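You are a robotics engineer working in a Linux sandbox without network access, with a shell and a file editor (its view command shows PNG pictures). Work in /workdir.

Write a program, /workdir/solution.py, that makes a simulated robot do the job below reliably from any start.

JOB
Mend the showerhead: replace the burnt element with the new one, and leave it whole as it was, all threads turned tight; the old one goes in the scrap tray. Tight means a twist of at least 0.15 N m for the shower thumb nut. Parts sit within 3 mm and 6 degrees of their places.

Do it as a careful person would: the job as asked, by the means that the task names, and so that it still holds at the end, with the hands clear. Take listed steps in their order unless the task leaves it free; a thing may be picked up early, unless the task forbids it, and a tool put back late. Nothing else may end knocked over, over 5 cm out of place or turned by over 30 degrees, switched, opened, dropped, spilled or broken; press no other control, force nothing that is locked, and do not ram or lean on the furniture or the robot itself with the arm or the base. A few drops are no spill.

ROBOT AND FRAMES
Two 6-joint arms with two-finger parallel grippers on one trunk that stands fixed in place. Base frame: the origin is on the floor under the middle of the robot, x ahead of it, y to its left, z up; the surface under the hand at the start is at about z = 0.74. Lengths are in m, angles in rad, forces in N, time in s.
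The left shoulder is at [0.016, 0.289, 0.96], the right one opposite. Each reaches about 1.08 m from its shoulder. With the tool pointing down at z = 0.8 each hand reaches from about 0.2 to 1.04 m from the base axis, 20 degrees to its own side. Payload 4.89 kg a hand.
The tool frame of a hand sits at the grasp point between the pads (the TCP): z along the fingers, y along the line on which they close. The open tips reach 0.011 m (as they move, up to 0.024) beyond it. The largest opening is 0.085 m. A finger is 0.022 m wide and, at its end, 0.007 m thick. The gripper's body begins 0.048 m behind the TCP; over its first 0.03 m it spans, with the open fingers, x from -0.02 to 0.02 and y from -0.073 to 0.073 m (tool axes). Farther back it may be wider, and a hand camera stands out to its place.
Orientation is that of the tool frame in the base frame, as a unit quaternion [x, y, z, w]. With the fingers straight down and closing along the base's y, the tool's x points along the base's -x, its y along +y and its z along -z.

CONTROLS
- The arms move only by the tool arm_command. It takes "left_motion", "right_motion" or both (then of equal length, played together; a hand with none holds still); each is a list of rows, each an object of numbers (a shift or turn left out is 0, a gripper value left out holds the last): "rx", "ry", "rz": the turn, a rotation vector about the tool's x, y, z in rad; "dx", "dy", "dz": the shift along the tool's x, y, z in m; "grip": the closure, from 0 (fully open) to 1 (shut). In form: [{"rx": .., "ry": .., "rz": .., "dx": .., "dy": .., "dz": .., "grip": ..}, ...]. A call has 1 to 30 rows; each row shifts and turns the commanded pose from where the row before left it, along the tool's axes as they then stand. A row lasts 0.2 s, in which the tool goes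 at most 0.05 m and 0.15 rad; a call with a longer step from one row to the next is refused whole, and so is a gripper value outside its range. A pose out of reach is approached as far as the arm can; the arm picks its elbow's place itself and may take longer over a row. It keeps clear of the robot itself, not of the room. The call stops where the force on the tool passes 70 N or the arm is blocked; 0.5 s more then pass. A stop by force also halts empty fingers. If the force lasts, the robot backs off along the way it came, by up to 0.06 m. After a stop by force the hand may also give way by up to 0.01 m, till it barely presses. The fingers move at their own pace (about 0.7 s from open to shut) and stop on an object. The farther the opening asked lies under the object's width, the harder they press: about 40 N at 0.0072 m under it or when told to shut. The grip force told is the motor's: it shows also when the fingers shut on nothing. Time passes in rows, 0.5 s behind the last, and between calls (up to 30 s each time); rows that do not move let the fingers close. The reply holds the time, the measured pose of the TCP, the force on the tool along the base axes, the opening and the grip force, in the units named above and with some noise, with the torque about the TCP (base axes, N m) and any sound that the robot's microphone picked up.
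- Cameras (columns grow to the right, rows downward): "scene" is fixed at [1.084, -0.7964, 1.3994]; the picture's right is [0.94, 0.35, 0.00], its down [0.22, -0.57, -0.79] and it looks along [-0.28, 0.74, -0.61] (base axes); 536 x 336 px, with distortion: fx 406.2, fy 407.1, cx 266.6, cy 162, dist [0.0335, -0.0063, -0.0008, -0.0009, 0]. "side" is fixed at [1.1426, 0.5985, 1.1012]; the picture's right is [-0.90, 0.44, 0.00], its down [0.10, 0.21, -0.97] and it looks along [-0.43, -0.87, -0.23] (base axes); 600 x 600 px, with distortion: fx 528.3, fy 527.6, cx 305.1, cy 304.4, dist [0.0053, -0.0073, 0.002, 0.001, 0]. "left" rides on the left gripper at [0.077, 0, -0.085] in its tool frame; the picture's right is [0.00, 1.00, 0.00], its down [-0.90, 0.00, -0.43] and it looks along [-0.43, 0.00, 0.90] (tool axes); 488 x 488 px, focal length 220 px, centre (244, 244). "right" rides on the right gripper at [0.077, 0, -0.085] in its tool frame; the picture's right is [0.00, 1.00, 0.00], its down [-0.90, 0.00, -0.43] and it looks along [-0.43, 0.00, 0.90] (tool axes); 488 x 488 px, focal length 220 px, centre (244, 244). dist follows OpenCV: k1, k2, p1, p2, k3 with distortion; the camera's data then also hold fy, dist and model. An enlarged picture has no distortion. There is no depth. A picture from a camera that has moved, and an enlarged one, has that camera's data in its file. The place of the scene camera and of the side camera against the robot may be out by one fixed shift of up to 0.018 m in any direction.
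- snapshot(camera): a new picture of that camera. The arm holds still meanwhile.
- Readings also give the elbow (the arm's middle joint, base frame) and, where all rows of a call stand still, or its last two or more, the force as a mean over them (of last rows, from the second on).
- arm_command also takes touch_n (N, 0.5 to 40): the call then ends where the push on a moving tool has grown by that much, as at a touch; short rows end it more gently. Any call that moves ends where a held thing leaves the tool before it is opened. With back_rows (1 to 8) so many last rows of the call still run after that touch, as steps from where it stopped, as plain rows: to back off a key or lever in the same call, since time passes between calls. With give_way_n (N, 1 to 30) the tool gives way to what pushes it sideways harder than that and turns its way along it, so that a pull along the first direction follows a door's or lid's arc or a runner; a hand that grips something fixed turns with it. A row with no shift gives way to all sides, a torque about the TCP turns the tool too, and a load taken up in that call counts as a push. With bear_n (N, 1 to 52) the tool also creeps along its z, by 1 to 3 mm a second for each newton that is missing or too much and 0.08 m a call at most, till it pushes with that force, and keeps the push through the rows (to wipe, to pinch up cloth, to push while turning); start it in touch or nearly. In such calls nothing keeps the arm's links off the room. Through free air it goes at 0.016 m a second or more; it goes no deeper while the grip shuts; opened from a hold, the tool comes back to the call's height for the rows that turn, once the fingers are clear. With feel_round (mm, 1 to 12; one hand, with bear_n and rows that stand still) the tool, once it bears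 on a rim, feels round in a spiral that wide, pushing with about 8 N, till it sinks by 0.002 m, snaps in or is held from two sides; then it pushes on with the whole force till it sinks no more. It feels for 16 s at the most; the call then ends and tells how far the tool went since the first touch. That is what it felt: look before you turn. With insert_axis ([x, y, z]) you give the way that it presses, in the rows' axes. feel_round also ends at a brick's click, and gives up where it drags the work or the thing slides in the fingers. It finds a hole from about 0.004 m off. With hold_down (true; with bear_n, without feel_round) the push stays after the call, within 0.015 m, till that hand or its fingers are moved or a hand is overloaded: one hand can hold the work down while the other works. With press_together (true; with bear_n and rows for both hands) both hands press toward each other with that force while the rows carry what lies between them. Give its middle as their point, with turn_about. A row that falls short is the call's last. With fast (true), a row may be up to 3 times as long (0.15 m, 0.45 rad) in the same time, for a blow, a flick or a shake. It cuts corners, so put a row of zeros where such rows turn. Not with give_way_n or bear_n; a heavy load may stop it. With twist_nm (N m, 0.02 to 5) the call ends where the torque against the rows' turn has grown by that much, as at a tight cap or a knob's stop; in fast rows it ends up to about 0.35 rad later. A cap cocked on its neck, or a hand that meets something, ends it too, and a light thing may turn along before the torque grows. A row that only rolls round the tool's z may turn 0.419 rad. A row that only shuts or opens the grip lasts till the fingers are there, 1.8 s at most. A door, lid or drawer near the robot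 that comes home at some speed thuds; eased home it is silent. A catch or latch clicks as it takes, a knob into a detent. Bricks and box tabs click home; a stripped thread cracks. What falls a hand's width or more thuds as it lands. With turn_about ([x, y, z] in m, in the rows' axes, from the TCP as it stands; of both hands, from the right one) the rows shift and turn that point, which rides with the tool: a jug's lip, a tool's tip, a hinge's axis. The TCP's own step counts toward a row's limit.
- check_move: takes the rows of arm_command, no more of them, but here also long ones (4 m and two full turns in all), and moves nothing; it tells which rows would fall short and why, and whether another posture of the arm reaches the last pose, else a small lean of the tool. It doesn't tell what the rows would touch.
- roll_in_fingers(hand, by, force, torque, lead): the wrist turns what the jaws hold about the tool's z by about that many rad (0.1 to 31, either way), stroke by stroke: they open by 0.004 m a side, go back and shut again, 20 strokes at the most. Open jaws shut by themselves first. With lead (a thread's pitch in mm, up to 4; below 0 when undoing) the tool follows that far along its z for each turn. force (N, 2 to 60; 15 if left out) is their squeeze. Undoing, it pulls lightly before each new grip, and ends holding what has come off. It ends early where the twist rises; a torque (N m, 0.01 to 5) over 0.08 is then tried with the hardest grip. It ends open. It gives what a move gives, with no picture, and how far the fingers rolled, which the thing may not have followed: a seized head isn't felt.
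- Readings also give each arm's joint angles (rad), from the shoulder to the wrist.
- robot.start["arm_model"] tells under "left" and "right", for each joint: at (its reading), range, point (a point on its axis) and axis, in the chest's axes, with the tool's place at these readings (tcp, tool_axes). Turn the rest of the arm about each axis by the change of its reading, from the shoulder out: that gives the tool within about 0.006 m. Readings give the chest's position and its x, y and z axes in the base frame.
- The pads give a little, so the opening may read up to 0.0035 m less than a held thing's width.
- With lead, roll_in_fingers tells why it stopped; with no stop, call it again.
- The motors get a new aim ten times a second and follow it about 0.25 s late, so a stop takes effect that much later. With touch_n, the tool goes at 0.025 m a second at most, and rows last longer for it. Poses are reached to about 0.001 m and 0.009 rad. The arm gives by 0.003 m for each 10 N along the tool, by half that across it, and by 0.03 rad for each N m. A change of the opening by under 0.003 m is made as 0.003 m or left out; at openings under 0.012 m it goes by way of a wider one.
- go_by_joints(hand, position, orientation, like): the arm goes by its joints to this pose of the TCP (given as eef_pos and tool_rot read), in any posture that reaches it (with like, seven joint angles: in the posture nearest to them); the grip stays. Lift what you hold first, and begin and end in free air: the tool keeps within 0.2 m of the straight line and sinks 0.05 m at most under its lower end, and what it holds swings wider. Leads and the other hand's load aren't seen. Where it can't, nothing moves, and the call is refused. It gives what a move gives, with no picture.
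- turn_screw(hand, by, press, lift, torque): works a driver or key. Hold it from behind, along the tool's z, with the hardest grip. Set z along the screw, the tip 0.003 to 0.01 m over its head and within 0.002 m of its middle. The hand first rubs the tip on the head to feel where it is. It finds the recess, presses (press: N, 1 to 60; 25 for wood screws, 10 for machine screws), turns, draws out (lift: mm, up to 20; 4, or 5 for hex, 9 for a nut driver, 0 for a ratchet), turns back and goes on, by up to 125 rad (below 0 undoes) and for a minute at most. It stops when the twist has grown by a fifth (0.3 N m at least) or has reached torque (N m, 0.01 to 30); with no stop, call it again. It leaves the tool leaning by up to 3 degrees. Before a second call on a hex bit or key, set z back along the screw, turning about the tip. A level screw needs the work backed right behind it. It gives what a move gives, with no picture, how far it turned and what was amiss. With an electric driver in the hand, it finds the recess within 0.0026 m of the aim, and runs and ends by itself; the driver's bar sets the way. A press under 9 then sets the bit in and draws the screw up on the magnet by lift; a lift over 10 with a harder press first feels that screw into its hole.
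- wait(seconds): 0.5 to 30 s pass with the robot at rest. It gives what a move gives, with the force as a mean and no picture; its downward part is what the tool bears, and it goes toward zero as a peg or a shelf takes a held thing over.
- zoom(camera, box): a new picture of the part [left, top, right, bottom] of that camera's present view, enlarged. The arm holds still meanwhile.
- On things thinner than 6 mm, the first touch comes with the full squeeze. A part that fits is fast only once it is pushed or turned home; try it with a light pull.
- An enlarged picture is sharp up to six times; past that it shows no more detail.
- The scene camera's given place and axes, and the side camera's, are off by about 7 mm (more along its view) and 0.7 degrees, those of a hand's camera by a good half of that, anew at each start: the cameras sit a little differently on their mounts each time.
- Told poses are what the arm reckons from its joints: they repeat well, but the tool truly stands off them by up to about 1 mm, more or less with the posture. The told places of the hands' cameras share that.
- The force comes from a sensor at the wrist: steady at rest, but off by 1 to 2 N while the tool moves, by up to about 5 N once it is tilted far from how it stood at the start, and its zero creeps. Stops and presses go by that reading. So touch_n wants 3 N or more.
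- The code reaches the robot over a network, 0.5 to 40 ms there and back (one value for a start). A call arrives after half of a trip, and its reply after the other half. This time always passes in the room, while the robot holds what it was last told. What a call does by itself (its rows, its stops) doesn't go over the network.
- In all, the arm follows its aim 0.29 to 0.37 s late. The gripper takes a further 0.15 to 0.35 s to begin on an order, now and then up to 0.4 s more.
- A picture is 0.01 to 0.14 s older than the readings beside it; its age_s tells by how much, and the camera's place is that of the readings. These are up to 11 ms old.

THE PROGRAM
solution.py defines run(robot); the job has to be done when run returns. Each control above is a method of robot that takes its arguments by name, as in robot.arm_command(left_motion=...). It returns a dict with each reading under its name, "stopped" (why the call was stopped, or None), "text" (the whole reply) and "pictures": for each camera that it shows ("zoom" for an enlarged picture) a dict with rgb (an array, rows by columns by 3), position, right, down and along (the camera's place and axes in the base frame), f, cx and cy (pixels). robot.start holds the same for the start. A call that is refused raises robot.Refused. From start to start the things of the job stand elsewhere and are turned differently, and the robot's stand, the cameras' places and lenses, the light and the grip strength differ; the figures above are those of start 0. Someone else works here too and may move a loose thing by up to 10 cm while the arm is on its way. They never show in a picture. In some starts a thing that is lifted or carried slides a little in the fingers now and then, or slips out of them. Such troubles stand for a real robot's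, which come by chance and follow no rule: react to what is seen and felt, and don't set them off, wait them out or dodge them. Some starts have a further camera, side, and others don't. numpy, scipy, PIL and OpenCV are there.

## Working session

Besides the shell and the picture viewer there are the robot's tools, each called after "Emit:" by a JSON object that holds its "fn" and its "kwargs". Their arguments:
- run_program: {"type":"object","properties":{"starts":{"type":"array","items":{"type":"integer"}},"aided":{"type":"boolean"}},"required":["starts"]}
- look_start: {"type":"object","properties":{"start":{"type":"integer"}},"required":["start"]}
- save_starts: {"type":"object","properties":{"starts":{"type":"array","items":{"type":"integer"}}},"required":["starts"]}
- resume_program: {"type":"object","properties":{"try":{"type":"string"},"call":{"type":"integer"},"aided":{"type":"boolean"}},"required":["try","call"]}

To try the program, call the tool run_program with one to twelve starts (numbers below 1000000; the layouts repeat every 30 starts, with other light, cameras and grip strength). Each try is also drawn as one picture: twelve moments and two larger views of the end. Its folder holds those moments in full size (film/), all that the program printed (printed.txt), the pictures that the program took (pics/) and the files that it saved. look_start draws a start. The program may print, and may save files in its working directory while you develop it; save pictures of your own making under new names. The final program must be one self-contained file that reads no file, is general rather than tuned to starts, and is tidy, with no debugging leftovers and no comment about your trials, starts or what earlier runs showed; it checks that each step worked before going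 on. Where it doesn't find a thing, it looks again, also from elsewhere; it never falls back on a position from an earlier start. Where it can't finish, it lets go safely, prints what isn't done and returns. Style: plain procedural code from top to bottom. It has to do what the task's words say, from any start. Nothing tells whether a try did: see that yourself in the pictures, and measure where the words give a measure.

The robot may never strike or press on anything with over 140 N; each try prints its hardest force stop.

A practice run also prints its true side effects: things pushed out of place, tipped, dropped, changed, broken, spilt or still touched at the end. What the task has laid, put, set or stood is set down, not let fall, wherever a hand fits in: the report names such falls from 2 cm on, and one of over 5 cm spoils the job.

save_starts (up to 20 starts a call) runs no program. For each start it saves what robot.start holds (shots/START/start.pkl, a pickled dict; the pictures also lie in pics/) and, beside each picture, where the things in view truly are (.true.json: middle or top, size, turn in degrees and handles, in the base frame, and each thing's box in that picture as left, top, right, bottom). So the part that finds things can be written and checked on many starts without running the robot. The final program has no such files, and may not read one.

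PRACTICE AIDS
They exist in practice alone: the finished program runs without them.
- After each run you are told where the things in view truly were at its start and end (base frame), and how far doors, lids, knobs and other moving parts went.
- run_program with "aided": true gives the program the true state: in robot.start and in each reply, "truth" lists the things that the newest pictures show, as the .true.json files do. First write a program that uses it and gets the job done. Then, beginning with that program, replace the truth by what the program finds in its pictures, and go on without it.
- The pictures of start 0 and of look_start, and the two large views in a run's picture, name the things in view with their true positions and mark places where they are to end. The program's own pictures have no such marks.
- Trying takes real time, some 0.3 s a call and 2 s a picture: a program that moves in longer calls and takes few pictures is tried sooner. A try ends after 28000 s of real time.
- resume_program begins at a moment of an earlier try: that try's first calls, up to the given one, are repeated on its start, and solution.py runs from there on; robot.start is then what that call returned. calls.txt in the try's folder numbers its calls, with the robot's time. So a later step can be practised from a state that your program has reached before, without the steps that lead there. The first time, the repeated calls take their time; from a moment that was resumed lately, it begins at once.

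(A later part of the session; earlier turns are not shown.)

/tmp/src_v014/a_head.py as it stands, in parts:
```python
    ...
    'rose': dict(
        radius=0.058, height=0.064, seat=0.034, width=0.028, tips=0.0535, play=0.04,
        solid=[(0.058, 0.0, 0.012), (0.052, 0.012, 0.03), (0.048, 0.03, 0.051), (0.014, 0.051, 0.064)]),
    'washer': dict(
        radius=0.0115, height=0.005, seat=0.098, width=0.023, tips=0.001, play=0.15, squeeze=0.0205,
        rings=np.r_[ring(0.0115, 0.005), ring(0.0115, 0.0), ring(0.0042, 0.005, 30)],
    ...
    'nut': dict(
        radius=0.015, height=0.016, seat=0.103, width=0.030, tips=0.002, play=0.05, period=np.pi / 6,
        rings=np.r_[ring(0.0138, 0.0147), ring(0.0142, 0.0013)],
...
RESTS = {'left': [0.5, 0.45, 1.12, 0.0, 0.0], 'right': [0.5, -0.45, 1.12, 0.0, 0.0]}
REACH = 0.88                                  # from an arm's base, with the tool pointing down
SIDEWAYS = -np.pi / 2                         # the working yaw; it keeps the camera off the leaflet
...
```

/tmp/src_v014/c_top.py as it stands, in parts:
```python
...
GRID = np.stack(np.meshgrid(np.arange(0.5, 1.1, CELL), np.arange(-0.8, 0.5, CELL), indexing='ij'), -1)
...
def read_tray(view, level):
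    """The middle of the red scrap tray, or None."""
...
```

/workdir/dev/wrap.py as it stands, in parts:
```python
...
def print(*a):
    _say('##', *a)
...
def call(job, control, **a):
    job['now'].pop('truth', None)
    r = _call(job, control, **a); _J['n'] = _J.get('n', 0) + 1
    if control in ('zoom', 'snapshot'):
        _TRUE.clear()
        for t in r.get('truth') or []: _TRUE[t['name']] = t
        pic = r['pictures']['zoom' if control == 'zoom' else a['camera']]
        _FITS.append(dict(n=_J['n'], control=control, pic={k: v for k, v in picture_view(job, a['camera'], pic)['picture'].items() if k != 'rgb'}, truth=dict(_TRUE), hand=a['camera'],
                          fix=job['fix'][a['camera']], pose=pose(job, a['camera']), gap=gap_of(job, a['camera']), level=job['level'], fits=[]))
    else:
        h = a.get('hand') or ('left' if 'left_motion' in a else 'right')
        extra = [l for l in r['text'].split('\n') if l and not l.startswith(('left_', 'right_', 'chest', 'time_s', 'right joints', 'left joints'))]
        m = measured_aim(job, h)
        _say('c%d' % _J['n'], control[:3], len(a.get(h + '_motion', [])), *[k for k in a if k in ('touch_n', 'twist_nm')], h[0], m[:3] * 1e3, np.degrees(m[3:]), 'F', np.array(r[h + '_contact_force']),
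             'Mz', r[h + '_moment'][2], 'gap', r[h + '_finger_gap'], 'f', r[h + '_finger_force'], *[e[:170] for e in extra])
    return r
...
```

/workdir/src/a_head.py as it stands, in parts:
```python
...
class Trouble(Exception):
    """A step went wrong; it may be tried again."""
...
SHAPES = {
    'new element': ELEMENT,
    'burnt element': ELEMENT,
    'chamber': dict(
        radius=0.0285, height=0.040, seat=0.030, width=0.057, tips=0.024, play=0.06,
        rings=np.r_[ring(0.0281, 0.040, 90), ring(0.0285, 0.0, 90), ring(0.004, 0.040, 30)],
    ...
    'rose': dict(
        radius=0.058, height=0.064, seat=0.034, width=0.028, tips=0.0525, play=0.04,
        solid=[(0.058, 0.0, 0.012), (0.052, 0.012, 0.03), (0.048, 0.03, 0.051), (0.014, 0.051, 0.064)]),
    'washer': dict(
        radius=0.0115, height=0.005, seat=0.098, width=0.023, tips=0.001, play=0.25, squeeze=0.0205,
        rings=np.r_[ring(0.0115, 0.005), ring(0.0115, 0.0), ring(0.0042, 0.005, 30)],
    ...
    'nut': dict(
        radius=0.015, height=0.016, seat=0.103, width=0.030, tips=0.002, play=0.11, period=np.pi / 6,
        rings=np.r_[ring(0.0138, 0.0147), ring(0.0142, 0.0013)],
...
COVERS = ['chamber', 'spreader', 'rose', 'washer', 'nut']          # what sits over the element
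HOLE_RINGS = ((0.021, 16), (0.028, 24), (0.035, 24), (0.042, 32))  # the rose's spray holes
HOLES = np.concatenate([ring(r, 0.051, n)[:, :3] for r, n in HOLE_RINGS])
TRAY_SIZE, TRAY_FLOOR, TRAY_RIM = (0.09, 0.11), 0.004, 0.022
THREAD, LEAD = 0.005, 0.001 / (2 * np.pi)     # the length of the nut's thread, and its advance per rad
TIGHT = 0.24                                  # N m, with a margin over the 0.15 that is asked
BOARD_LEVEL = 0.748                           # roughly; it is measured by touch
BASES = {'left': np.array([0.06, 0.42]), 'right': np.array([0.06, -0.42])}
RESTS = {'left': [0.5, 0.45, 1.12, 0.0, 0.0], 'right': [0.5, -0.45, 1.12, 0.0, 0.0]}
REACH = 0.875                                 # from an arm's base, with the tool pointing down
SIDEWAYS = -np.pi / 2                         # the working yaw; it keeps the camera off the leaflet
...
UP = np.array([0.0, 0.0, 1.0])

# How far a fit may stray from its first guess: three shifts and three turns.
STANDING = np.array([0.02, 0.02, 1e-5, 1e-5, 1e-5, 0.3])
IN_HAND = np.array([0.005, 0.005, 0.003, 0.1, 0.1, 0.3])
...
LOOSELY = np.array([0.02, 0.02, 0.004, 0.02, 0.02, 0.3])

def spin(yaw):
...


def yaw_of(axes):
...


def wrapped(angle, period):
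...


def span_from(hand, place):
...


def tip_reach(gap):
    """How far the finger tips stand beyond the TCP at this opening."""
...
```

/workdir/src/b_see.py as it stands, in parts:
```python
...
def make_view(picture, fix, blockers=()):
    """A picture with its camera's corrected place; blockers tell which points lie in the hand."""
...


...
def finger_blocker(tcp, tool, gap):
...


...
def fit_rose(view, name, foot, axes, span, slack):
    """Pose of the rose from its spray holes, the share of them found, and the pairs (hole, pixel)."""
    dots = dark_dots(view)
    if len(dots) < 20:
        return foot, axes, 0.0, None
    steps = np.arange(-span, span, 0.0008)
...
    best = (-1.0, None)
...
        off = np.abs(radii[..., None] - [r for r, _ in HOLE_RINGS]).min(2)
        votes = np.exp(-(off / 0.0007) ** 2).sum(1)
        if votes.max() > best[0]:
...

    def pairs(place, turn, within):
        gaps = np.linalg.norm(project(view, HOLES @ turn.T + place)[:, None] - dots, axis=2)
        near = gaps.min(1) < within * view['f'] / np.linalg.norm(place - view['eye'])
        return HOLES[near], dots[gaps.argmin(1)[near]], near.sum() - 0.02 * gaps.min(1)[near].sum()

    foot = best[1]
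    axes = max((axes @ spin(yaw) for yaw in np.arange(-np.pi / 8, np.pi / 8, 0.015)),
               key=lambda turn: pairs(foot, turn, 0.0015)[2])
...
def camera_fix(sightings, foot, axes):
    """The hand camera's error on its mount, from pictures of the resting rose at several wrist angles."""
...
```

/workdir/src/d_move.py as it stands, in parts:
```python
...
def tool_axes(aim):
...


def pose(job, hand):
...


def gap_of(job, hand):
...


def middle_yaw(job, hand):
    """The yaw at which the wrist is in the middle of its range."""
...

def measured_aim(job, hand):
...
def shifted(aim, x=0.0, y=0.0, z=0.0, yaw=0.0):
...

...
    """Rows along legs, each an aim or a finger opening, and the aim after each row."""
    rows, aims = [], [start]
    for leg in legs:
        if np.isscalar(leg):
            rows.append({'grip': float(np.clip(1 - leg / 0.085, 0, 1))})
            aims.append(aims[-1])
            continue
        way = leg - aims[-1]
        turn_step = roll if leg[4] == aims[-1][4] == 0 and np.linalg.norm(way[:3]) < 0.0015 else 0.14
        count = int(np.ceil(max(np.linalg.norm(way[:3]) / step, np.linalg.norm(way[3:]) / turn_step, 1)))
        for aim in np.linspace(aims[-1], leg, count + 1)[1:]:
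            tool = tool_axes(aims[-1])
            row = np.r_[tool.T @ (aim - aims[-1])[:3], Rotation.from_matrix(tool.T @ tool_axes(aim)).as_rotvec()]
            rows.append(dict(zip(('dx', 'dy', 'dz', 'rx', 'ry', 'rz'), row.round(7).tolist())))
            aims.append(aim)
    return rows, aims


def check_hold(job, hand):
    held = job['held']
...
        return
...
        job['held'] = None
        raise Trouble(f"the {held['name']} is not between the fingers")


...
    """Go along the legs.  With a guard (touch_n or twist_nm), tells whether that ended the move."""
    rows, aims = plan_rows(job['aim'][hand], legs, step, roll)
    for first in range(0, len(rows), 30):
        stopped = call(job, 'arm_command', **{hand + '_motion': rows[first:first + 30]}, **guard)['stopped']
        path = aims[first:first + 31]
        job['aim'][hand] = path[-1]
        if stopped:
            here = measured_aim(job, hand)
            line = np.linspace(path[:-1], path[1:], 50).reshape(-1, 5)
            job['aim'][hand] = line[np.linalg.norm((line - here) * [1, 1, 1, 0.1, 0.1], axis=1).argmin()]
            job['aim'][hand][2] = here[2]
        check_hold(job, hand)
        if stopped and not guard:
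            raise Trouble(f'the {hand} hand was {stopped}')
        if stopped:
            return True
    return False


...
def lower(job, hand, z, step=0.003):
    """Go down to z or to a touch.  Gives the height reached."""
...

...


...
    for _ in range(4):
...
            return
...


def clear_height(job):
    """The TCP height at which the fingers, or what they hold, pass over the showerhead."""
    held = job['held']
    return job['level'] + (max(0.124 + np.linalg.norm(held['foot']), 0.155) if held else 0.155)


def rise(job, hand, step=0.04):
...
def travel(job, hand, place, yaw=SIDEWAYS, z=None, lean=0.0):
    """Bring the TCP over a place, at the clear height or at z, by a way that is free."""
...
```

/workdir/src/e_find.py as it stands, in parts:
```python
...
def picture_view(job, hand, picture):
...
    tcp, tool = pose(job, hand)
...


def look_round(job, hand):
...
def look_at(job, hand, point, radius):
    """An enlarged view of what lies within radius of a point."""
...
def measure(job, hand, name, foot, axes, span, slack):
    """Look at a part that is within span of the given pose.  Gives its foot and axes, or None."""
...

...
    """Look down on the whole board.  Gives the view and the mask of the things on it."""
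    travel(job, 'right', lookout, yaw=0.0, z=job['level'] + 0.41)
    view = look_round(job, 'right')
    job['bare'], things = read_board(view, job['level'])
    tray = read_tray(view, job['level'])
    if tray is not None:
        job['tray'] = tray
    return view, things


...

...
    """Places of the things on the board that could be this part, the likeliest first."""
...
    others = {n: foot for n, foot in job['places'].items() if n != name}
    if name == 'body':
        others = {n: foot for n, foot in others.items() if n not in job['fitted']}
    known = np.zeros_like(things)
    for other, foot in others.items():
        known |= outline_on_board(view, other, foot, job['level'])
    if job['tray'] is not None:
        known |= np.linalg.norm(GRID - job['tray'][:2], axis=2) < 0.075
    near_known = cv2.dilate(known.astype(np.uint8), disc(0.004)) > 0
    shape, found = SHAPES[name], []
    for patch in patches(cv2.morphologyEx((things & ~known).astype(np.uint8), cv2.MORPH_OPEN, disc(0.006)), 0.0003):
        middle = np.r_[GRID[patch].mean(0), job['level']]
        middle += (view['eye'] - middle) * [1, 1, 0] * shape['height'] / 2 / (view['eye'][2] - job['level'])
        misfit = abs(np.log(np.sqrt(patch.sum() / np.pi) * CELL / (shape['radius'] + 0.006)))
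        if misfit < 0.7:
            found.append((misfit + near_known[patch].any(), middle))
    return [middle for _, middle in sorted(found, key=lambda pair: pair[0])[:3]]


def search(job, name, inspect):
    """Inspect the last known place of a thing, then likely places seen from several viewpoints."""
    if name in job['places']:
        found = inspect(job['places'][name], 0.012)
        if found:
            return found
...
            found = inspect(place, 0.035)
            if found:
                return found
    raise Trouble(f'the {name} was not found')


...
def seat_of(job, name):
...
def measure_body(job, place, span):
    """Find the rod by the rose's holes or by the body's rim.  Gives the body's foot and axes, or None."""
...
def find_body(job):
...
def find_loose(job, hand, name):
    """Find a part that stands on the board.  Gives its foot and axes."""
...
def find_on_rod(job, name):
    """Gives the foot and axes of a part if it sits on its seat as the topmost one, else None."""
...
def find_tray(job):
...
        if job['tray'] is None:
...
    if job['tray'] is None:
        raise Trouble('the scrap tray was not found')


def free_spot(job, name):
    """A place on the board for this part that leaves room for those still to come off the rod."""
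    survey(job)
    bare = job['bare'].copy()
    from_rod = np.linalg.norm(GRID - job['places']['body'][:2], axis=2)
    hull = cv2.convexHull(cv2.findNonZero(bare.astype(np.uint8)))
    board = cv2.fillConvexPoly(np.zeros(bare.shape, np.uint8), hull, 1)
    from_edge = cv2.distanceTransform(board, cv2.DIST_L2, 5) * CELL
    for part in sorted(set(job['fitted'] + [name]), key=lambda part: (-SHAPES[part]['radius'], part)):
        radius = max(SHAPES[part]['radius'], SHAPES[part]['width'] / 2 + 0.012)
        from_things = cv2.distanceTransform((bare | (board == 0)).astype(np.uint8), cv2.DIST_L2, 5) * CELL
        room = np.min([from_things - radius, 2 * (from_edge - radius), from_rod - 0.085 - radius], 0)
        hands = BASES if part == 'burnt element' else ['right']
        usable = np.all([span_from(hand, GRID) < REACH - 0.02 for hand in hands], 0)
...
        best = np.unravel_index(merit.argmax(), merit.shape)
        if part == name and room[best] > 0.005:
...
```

```bash
cd /workdir
cp -r src /tmp/src_v014 && python3 - <<'EOF'
def sub(path, *pairs):
    s = open(path).read()
    for a, b in pairs:
        assert s.count(a) == 1, (path, a, s.count(a))
        s = s.replace(a, b)
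    open(path, 'w').write(s)

sub('src/a_head.py',
 ("tips=0.001, play=0.15, squeeze=0.0205", "tips=0.001, play=0.25, squeeze=0.0205"),
 ("tips=0.002, play=0.05, period=np.pi / 6", "tips=0.002, play=0.11, period=np.pi / 6"),
 ("tips=0.0535, play=0.04", "tips=0.0525, play=0.04"),
 ("REACH = 0.88                                  #", "REACH = 0.875                                 #"),
 ("UP = np.array([0.0, 0.0, 1.0])\n", """SWING = 2.8                                   # how far the wrist rolls either way from its middle
GIVE = 0.0005                                 # how far the aim must sink for each newton of push
LOOKOUTS = ((0.76, -0.15), (0.76, -0.4), (0.7, 0.0))     # from where the right camera sees the board
UP = np.array([0.0, 0.0, 1.0])
"""),
 ("LOOSELY = np", "SQUASHED = np.array([1e-4, 1e-4, 0.003, 0.1, 0.1, 0.3])\nLOOSELY = np"))

sub('src/b_see.py',
 ('''def onto_level(view, pixels, z):
    rays = np.c_[(pixels - view['centre']) / view['f'], np.ones(len(pixels))] @ view['axes'].T
    return view['eye'] + rays * ((z - view['eye'][2]) / rays[:, 2:])


''', ''),
 ('''    middles = foot[:2] + np.stack(np.meshgrid(steps, steps), -1).reshape(-1, 2)
    best = (-1.0, None)
    for lift in np.arange(-3, 3.1, 0.5) * slack[2]:
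        flat = onto_level(view, dots, foot[2] + HOLES[0, 2] + lift)[:, :2]
        level = middles + (middles - view['eye'][:2]) * lift / (foot[2] + HOLES[0, 2] - view['eye'][2])
        radii = np.linalg.norm(flat - level[:, None], axis=2)
        off = np.abs(radii[..., None] - [r for r, _ in HOLE_RINGS]).min(2)
        votes = np.exp(-(off / 0.0007) ** 2).sum(1)
        if votes.max() > best[0]:
            best = (votes.max(), np.r_[level[votes.argmax()], foot[2] + lift])
''', '''    shifts = np.stack(np.meshgrid(steps, steps), -1).reshape(-1, 2)
    eye = (view['eye'] - foot) @ axes - HOLES[0, 2] * UP
    rays = np.c_[(dots - view['centre']) / view['f'], np.ones(len(dots))] @ view['axes'].T @ axes
    best = (-1.0, None)
    for lift in np.unique((np.arange(-3, 3.1, 0.5) * slack[2]).round(3)):
        flat = eye[:2] + rays[:, :2] * (lift - eye[2]) / rays[:, 2:]
        middles = shifts + (eye[:2] - shifts) * lift / eye[2]
        radii = np.linalg.norm(flat - middles[:, None], axis=2)
        off = np.abs(radii[..., None] - [r for r, _ in HOLE_RINGS]).min(2)
        votes = np.exp(-(off / 0.0007) ** 2).sum(1)
        if votes.max() > best[0]:
            best = (votes.max(), foot + axes @ np.r_[middles[votes.argmax()], lift])
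'''))

sub('src/d_move.py',
 ("def plan_rows(start, legs, step):", "def plan_rows(start, legs, step, roll):"),
 ("turn_step = 0.4 if leg[4]", "turn_step = roll if leg[4]"),
 ('''def check_hold(job, hand):
    held = job['held']
    if held and held['hand'] == hand and not -0.008 < gap_of(job, hand) - SHAPES[held['name']]['width'] < 0.002:
        job['held'] = None
''', '''def check_hold(job, hand):
    held = job['held']
    if not held or held['hand'] != hand:
        return
    slack = gap_of(job, hand) - SHAPES[held['name']]['width']
    if not -0.008 < slack < 0.002 or 'left the tool' in (job['now']['stopped'] or ''):
        job['held'] = None
'''),
 ("def move(job, hand, *legs, step=0.04, **guard):", "def move(job, hand, *legs, step=0.04, roll=0.4, **guard):"),
 ("plan_rows(job['aim'][hand], legs, step)", "plan_rows(job['aim'][hand], legs, step, roll)"),
 ('''def clear_height(job):''', '''def push_of(job, hand):
    return job['now'][hand + '_contact_force'][2]


def press(job, force):
    """Let the right hand bear down with that force on what it grips."""
    for _ in range(4):
        missing = force - (push_of(job, 'right') - job['held']['idle_push'])
        if abs(missing) < 2:
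            return
        move(job, 'right', shifted(job['aim']['right'], z=-GIVE * min(missing, 10)), step=0.003)


def clear_height(job):'''),
 ("max(0.120 - held['foot'][2], 0.155)", "max(0.124 + np.linalg.norm(held['foot']), 0.155)"))

sub('src/e_find.py',
 ('''    blocker = finger_blocker(*pose(job, hand), gap_of(job, hand))
    return make_view(picture, job['fix'][hand], [blocker])
''', '''    """The view of a hand's camera, whose place is reckoned from the TCP so that the two agree."""
    tcp, tool = pose(job, hand)
    picture = dict(picture, position=tcp + tool @ job['cameras'][hand]['eye'])
    return make_view(picture, job['fix'][hand], [finger_blocker(tcp, tool, gap_of(job, hand))])
'''),
 ("def survey(job, y=-0.15):", "def survey(job, lookout=LOOKOUTS[0]):"),
 ("travel(job, 'right', [0.76, y], yaw=0.0", "travel(job, 'right', lookout, yaw=0.0"),
 ("def candidates(job, name, y):", "def candidates(job, name, lookout):"),
 ("view, things = survey(job, y)", "view, things = survey(job, lookout)"),
 ('''    for y in (-0.15, -0.4, 0.0):
        for place in candidates(job, name, y):''', '''    for lookout in LOOKOUTS:
        for place in candidates(job, name, lookout):'''),
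 ('''    for y in (0.0, -0.15, -0.4):
        if job['tray'] is None:
            survey(job, y)
''', '''    for lookout in LOOKOUTS[::-1]:
        if job['tray'] is None:
            survey(job, lookout)
'''),
 ("        merit = np.where(usable, np.minimum(room, 0.045) - 0.03 * from_rod, -1)\n",
  "        stretch = np.maximum(span_from('right', GRID) - (REACH - 0.09), 0)\n"
  "        merit = np.where(usable, np.minimum(room, 0.045) - 0.03 * from_rod - 0.2 * stretch, -1)\n"))
EOF
cat > src/f_hand.py <<'EOF'


# ---------------------------------------------------------------- handling a part

def opening_for(name):
    return SHAPES[name]['width'] + 0.018


def stance_for(job, hand, name, foot, axes):
    """The yaw and lean with which to take a part: along its axis, or leaning out if it is far away."""
    middle, tilt = middle_yaw(job, hand), np.arccos(min(axes[2, 2], 1.0))
    if tilt > 0.08:
        heading = wrapped(np.arctan2(axes[1, 2], axes[0, 2]) - middle, 2 * np.pi)
        return middle + np.clip(heading, 0.1 - SWING, SWING - 0.1), tilt
    if span_from(hand, foot) > REACH:
        return middle + 0.15 - SWING, np.clip((span_from(hand, foot) - REACH) / 0.2 + 0.1, 0.25, 0.7)
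    if 'element' not in name:
        return SIDEWAYS, 0.0
    shown = [yaw_of(axes) + k * np.pi / 6 for k in range(-12, 13) if k % 6 in (0, 1, 5)]   # its plate stays in sight
    return min((yaw for yaw in shown if abs(yaw - middle) < SWING),
               key=lambda yaw: abs(abs(yaw) - 1.9) + 0.3 * (yaw > 0) + abs(wrapped(yaw - yaw_of(axes), np.pi))), 0.0


def grasp(job, hand, name, foot, axes, home, stance=None):
    """Close the fingers on a part.  home is where to put it if things go wrong; None is on the spot."""
    shape = SHAPES[name]
    yaw, lean = stance or stance_for(job, hand, name, foot, axes)
    tool = tool_axes([0, 0, 0, yaw, lean])
    skew = tool[:, 0] @ axes[:, 2]
    tips = foot + axes[:, 2] * (shape['tips'] + 0.011 * abs(skew)) + 0.02 * skew * tool[:, 0] * [1, 1, 0]
    tcp = tips - tool[:, 2] * tip_reach(shape['width'])
    move(job, hand, opening_for(name))
    travel(job, hand, tcp, yaw, max(clear_height(job), tcp[2] + 0.02), lean)
    over = tcp[2] + shape['height'] - shape['tips'] + 0.002 + 0.03 * abs(lean)
    move(job, hand, shifted(job['aim'][hand], z=min(over - job['aim'][hand][2], 0)))
    if lower(job, hand, tcp[2], step=0.005) > tcp[2] + 0.002 and lower(job, hand, tcp[2]) > tcp[2] + 0.002:
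        raise Trouble(f'the fingers met something on their way to the {name}')
    idle = dict(idle_push=push_of(job, hand), idle_twist=job['now'][hand + '_moment'][2])
    move(job, hand, shape.get('squeeze', 0.0))
    job['held'] = dict(idle, hand=hand, name=name, home=home, lean=np.arcsin(skew).round(1),
                       foot=(foot - pose(job, hand)[0]) @ tool * [1, 0, 1], axes=tool.T @ axes)
    check_hold(job, hand)


def held_pose(job):
    """Foot and axes of the held part, by where it is thought to sit in the fingers."""
    held = job['held']
    tcp, tool = pose(job, held['hand'])
    return tcp + tool @ held['foot'], tool @ held['axes']


def tcp_for(job, foot, yaw, lean=0.0):
    """Where the TCP must be for the held part's foot to come to that place."""
    return foot - tool_axes([0, 0, 0, yaw, lean]) @ job['held']['foot']


def measure_held(job):
    """See how the part sits in the fingers.  Gives how far that is from what was thought."""
    held = job['held']
    before, axes = held_pose(job)
    span, slack = (0.002, SQUASHED) if 'squeeze' in SHAPES[held['name']] else (0.01, IN_HAND)
    found = measure(job, held['hand'], held['name'], before, axes, span, slack)
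    if not found:
        raise Trouble(f"the {held['name']} is not seen in the fingers as it was taken")
    tcp, tool = pose(job, held['hand'])
    held['foot'], held['axes'] = (found[0] - tcp) @ tool, tool.T @ found[1]
    return np.linalg.norm(found[0] - before)


def release(job, hand):
    name, job['held'] = job['held']['name'], None
    move(job, hand, opening_for(name))
    rise(job, hand)


def set_down(job, spot, yaw=SIDEWAYS):
    """Stand the held part on a spot."""
    hand, name, lean = job['held']['hand'], job['held']['name'], job['held']['lean']
    tcp = tcp_for(job, spot, yaw, lean)
    travel(job, hand, tcp, yaw, lean=lean)
    move(job, hand, shifted(job['aim'][hand], z=tcp[2] + 0.018 - job['aim'][hand][2]))
    if lower(job, hand, tcp[2] - 0.004) > tcp[2] + 0.003:
        lower(job, hand, tcp[2] - 0.004)
    job['places'][name] = np.r_[held_pose(job)[0][:2], spot[2]]
    release(job, hand)


def look_past_held(job, hand, place):
    """Carry the part to where the camera is over a place and sees it beside the part."""
    travel(job, hand, place - [0.0, 0.052 + SHAPES[job['held']['name']]['radius'], 0.0])


def put_back(job):
    """After a trouble: set down what is held, open the fingers and lift both hands clear."""
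    for _ in range(2):
        try:
            if job['held'] and job['held']['home'] is not None:
                home, job['held']['home'] = job['held']['home'], None
                set_down(job, home)
            if job['held']:
                move(job, job['held']['hand'], measured_aim(job, job['held']['hand']))
                release(job, job['held']['hand'])
            for hand in BASES:
                if gap_of(job, hand) < 0.03:
                    move(job, hand, 0.045)
                rise(job, hand)
            return
        except Trouble as trouble:
            print('while letting go:', trouble)


# ---------------------------------------------------------------- the nut on its thread

def grip_nut(job, foot_z, yaw):
    """Take hold of the nut, whose foot is at that height on the rod, with the wrist at that yaw."""
    if not job['held']:
        grasp(job, 'right', 'nut', np.r_[job['places']['body'][:2], foot_z], np.eye(3), None, (yaw, 0.0))
        return
    held, job['held'], aim = job['held'], None, job['aim']['right']
    eased = np.r_[aim[:2], pose(job, 'right')[0][2], aim[3:]]
    move(job, 'right', eased, 0.039, np.r_[aim[:2], foot_z + held['foot'][2], yaw, 0.0], 0.0)
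    job['held'] = held
    check_hold(job, 'right')


def stroke(job, turn):
    """Press on the gripped nut and turn it; a positive turn undoes it.  Tells whether it met its seat."""
    press(job, 8)
    goal = shifted(job['aim']['right'], z=turn * LEAD, yaw=turn)
    return move(job, 'right', goal) if turn > 0 else move(job, 'right', goal, roll=0.1, twist_nm=0.1)


def on_thread(job):
    """Pull lightly at the gripped nut.  Tells whether the weight of the showerhead comes with it."""
    aim = job['aim']['right']
    eased = np.r_[aim[:2], pose(job, 'right')[0][2], aim[3:]]
    move(job, 'right', shifted(eased, z=0.0035), step=0.003)
    caught = job['held']['idle_push'] - push_of(job, 'right') > 2.7
    if caught:
        move(job, 'right', eased, step=0.002)
    return caught


def undo_nut(job):
    """Unscrew the nut, stroke by stroke, until it comes free."""
    yaw = middle_yaw(job, 'right') - SWING
    for count in range(10):
        grip_nut(job, seat_of(job, 'nut')[2] + min(count * 2 * SWING * LEAD, THREAD), yaw)
        stroke(job, 2 * SWING)
        if (count + 1) * 2 * SWING * LEAD > THREAD and not on_thread(job):
            return
    raise Trouble('the nut does not come off')


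def start_nut(job):
    """Give the nut, which rests on the rod's tip, its first turn.  Tells whether the thread has taken it."""
    home, job['held']['home'] = job['held']['home'], None
    stroke(job, -2 * SWING)
    if not on_thread(job):
        job['held']['home'] = home
    return job['held']['home'] is None


def tighten_nut(job):
    """Run the nut down to its seat, then tighten it while pressing so that the body stays put."""
    find_body(job)
    yaw = middle_yaw(job, 'right') + SWING
    for count in range(1, 9):
        grip_nut(job, seat_of(job, 'nut')[2] + max(THREAD - count * 2 * SWING * LEAD, 0.0), yaw)
        if stroke(job, -2 * SWING):
            break
    else:
        raise Trouble('the nut does not run down the thread')
    if job['aim']['right'][3] < yaw - 2 * SWING + 0.3:
        grip_nut(job, seat_of(job, 'nut')[2], yaw)
    for count in range(40):
        press(job, 18 + count / 3)
        move(job, 'right', shifted(job['aim']['right'], yaw=-0.007))
        if job['now']['right_moment'][2] - job['held']['idle_twist'] > TIGHT:
            press(job, 0)
            release(job, 'right')
            return
    raise Trouble('the nut does not get tight')
EOF
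cat > src/g_steps.py <<'EOF'


# ---------------------------------------------------------------- the steps

def draw_near(job):
    """Lift the showerhead a little toward the robot, by its nut, if it stands too far away to be worked on."""
    foot = find_body(job)[0]
    too_far = span_from('right', foot) - REACH
    if too_far > 0:
        way = np.r_[BASES['right'] - foot[:2], 0] / span_from('right', foot) * (too_far + 0.012)
        grasp(job, 'right', 'nut', seat_of(job, 'nut'), np.eye(3), None)
        gripping = job['aim']['right']
        move(job, 'right', shifted(gripping, z=0.008), shifted(gripping, *way[:2], z=0.008), step=0.005)
        lower(job, 'right', gripping[2] - 0.002, step=0.002)
        release(job, 'right')
        job['places']['body'] = foot + way
        if span_from('right', find_body(job)[0]) > REACH:
            raise Trouble('the showerhead is out of reach')


def feel_nut(job):
    """The height of the nut's top, felt with the shut fingers."""
    top = seat_of(job, 'nut')[2] + SHAPES['nut']['height'] + tip_reach(0.0)
    move(job, 'right', 0.0)
    travel(job, 'right', job['places']['body'], z=top + 0.02)
    lower(job, 'right', top - 0.015)
    touch = lower(job, 'right', top - 0.015, step=0.002)
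    if touch < top - 0.012:
        raise Trouble('the fingers did not meet the nut')
    move(job, 'right', shifted(job['aim']['right'], z=0.012), 0.085)
    return touch - tip_reach(0.0)


def calibrate(job):
    """Measure the board's level by touch, then the right camera's place by the rose's holes."""
    draw_near(job)
    job['level'] = feel_nut(job) - SHAPES['nut']['seat'] - SHAPES['nut']['height']
    foot = np.r_[job['places']['body'][:2], job['level'] + SHAPES['rose']['seat']]
    axes, sightings = np.eye(3), []
    for shift, yaw, height in ((0, -2.4, 0.155), (0, 0.8, 0.155), (0.08, SIDEWAYS, 0.21), (0, SIDEWAYS, 0.155)):
        travel(job, 'right', foot - [shift / 4, shift, 0], yaw, job['level'] + height)
        view = look_at(job, 'right', foot + HOLES[0, 2] * UP, 0.062)
        _, turn, share, pairs = fit_rose(view, 'rose', foot, axes, 0.02, LOOSELY)
        if share < 0.45:
            raise Trouble("the rose's holes are not seen")
        axes = spin(yaw_of(turn))
        sightings.append((view['picture'], *pairs))
    fix, foot, miss = camera_fix(sightings, foot, axes)
    if miss > 1.2:
        raise Trouble('the views of the rose do not agree')
    job['fix']['right'], job['calibrated'] = fix, True
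    job['places']['body'] = np.r_[foot[:2], job['level']]


def lift(job):
    """Raise the part just taken; from now on its old place tells nothing."""
    hand, name = job['held']['hand'], job['held']['name']
    job['places'].pop(name, None)
    job['fitted'] = [other for other in job['fitted'] if other != name]
    rise(job, hand, step=0.015)


def within_reach(job, name):
    """Find a loose part and see to it that it stands on the board in the right hand's reach."""
    for _ in range(3):
        foot, axes = find_loose(job, 'right', name)
        if span_from('right', foot) <= REACH:
            return foot, axes
        stance = stance_for(job, 'right', name, foot, axes)
        grasp(job, 'right', name, foot, axes, free_spot(job, name), stance)
        lift(job)
        set_down(job, job['held']['home'])
    raise Trouble(f'the {name} stays out of reach')


def take_off(job, name):
    """Take the topmost part off the rod and stand it on the board, or in the tray if it is scrap."""
    spot = free_spot(job, name)
    found = find_on_rod(job, name)
    if found:
        if name == 'nut':
            undo_nut(job)
            job['held']['home'] = spot
        else:
            grasp(job, 'right', name, *found, spot)
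        lift(job)
        if name == 'burnt element' and span_from('right', job['tray']) < REACH:
            lay_in_tray(job)
            return
        set_down(job, spot)
    find_loose(job, 'right', name)


def lower_onto_rod(job, name, nudge):
    """Thread the held part onto the rod.  Tells whether it went down to its seat; the nut only to the tip."""
    held = job['held']
    look_past_held(job, 'right', job['places']['body'])
    measure_held(job)
    body = measure_body(job, job['places']['body'], 0.012)
    if not body:
        raise Trouble('the showerhead is not where it was')
    yaw = middle_yaw(job, 'right') + SWING if name == 'nut' else SIDEWAYS
    for _ in range(3):
        if name == 'new element':
            turn = yaw_of(body[1]) - yaw_of(held_pose(job)[1])
            yaw = SIDEWAYS + wrapped(job['aim']['right'][3] + turn - SIDEWAYS, np.pi)
        travel(job, 'right', tcp_for(job, body[0], yaw) + spin(yaw) @ [nudge, 0, 0], yaw)
        if measure_held(job) < 0.0008:
            break
    if held_pose(job)[1][2, 2] < np.cos(SHAPES[name]['play']):
        raise Trouble(f'the {name} has tilted in the fingers')
    z = seat_of(job, name)[2] + THREAD * (name == 'nut') + held['foot'][2]
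    return lower(job, 'right', z - 0.004) < z + 0.002 or lower(job, 'right', z - 0.004) < z + 0.002


def put_on(job, name):
    """Take a part from the board and fit it on the rod."""
    if name in COVERS and name not in job['places'] and find_on_rod(job, name):
        return
    foot, axes = within_reach(job, name)
    grasp(job, 'right', name, foot, axes, foot)
    lift(job)
    if not any(lower_onto_rod(job, name, nudge) and (name != 'nut' or start_nut(job)) for nudge in (0, 0.0015, -0.0015)):
        raise Trouble(f'the {name} does not go onto the rod')
    release(job, 'right')
    if name != 'nut' and not find_on_rod(job, name):
        raise Trouble(f'the {name} is not seen on its seat')


def lay_in_tray(job):
    hand = job['held']['hand']
    look_past_held(job, hand, job['tray'])
    tray = read_tray(look_round(job, hand), job['level'])
    if tray is None or span_from(hand, tray) > REACH + 0.01:
        raise Trouble('the scrap tray is not where it was')
    job['tray'] = tray
    set_down(job, tray + UP * TRAY_FLOOR)


def scrap(job):
    """See that the burnt element is in the tray; if it is not, the left hand takes it there."""
    name = 'burnt element'
    if np.linalg.norm(job['places'][name] - job['tray']) > 0.04:
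        foot, axes = find_loose(job, 'left', name)
        travel(job, 'left', foot, -SIDEWAYS)
        again = measure(job, 'left', name, foot, axes, 0.02, STANDING)
        if not again:
            raise Trouble(f'the {name} is not where it was')
        foot = (foot + again[0]) / 2
        grasp(job, 'left', name, foot, axes, foot)
        lift(job)
        lay_in_tray(job)


def check_whole(job):
    if not find_on_rod(job, 'nut') or abs(feel_nut(job) - seat_of(job, 'nut')[2] - SHAPES['nut']['height']) > 0.0015:
        raise Trouble('the nut does not stand as high as it did')


def begin(robot):
    job = dict(robot=robot, now=dict(robot.start), level=BOARD_LEVEL, calibrated=False, held=None, tray=None,
               places={}, fitted=['burnt element'] + COVERS, aim={}, cameras={}, fix={})
    for hand in BASES:
        tcp, tool = pose(job, hand)
        view = make_view(robot.start['pictures'][hand], np.zeros(6))
        job['cameras'][hand] = dict(view, eye=(view['eye'] - tcp) @ tool, axes=tool.T @ view['axes'])
        job['aim'][hand], job['fix'][hand] = measured_aim(job, hand), np.zeros(6)
    return job


def attempt(job, step, *arguments):
    """Try a step a few times.  Tells whether it was done."""
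    for _ in range(4):
        try:
            step(job, *arguments)
            return True
        except Trouble as trouble:
            print('trouble:', trouble)
            put_back(job)
    return False


def run(robot):
    job = begin(robot)
    steps = [('measure the showerhead', calibrate), ('find the scrap tray', find_tray)]
    steps += [(f'take off the {name}', take_off, name) for name in job['fitted'][::-1]]
    steps += [(f'fit the {name}', put_on, name) for name in ['new element'] + COVERS]
    steps += [('tighten the nut', tighten_nut), ('check that it is whole', check_whole),
              ('scrap the burnt element', scrap)]
    while steps and attempt(job, *steps[0][1:]):
        print('done:', steps.pop(0)[0])
    for hand in BASES:
        attempt(job, rest, hand)
    if steps:
        print('not done:', '; '.join(step[0] for step in steps))
EOF
python3 - <<'EOF'
s=open('/workdir/dev/wrap.py').read()
s=s.replace("pic={k: v for k, v in pic.items() if k != 'rgb'}","pic={k: v for k, v in picture_view(job, a['camera'], pic)['picture'].items() if k != 'rgb'}")
s=s.replace("'gap', r[h + '_finger_gap'],","'gap', r[h + '_finger_gap'], 'f', r[h + '_finger_force'],")
open('/workdir/dev/wrap.py','w').write(s)
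EOF
dev/build.sh dev; wc -l src/*.py
```

```text
1138 solution.py
  119 src/a_head.py
  206 src/b_see.py
   53 src/c_top.py
  149 src/d_move.py
  181 src/e_find.py
  183 src/f_hand.py
  195 src/g_steps.py
 1086 total
```

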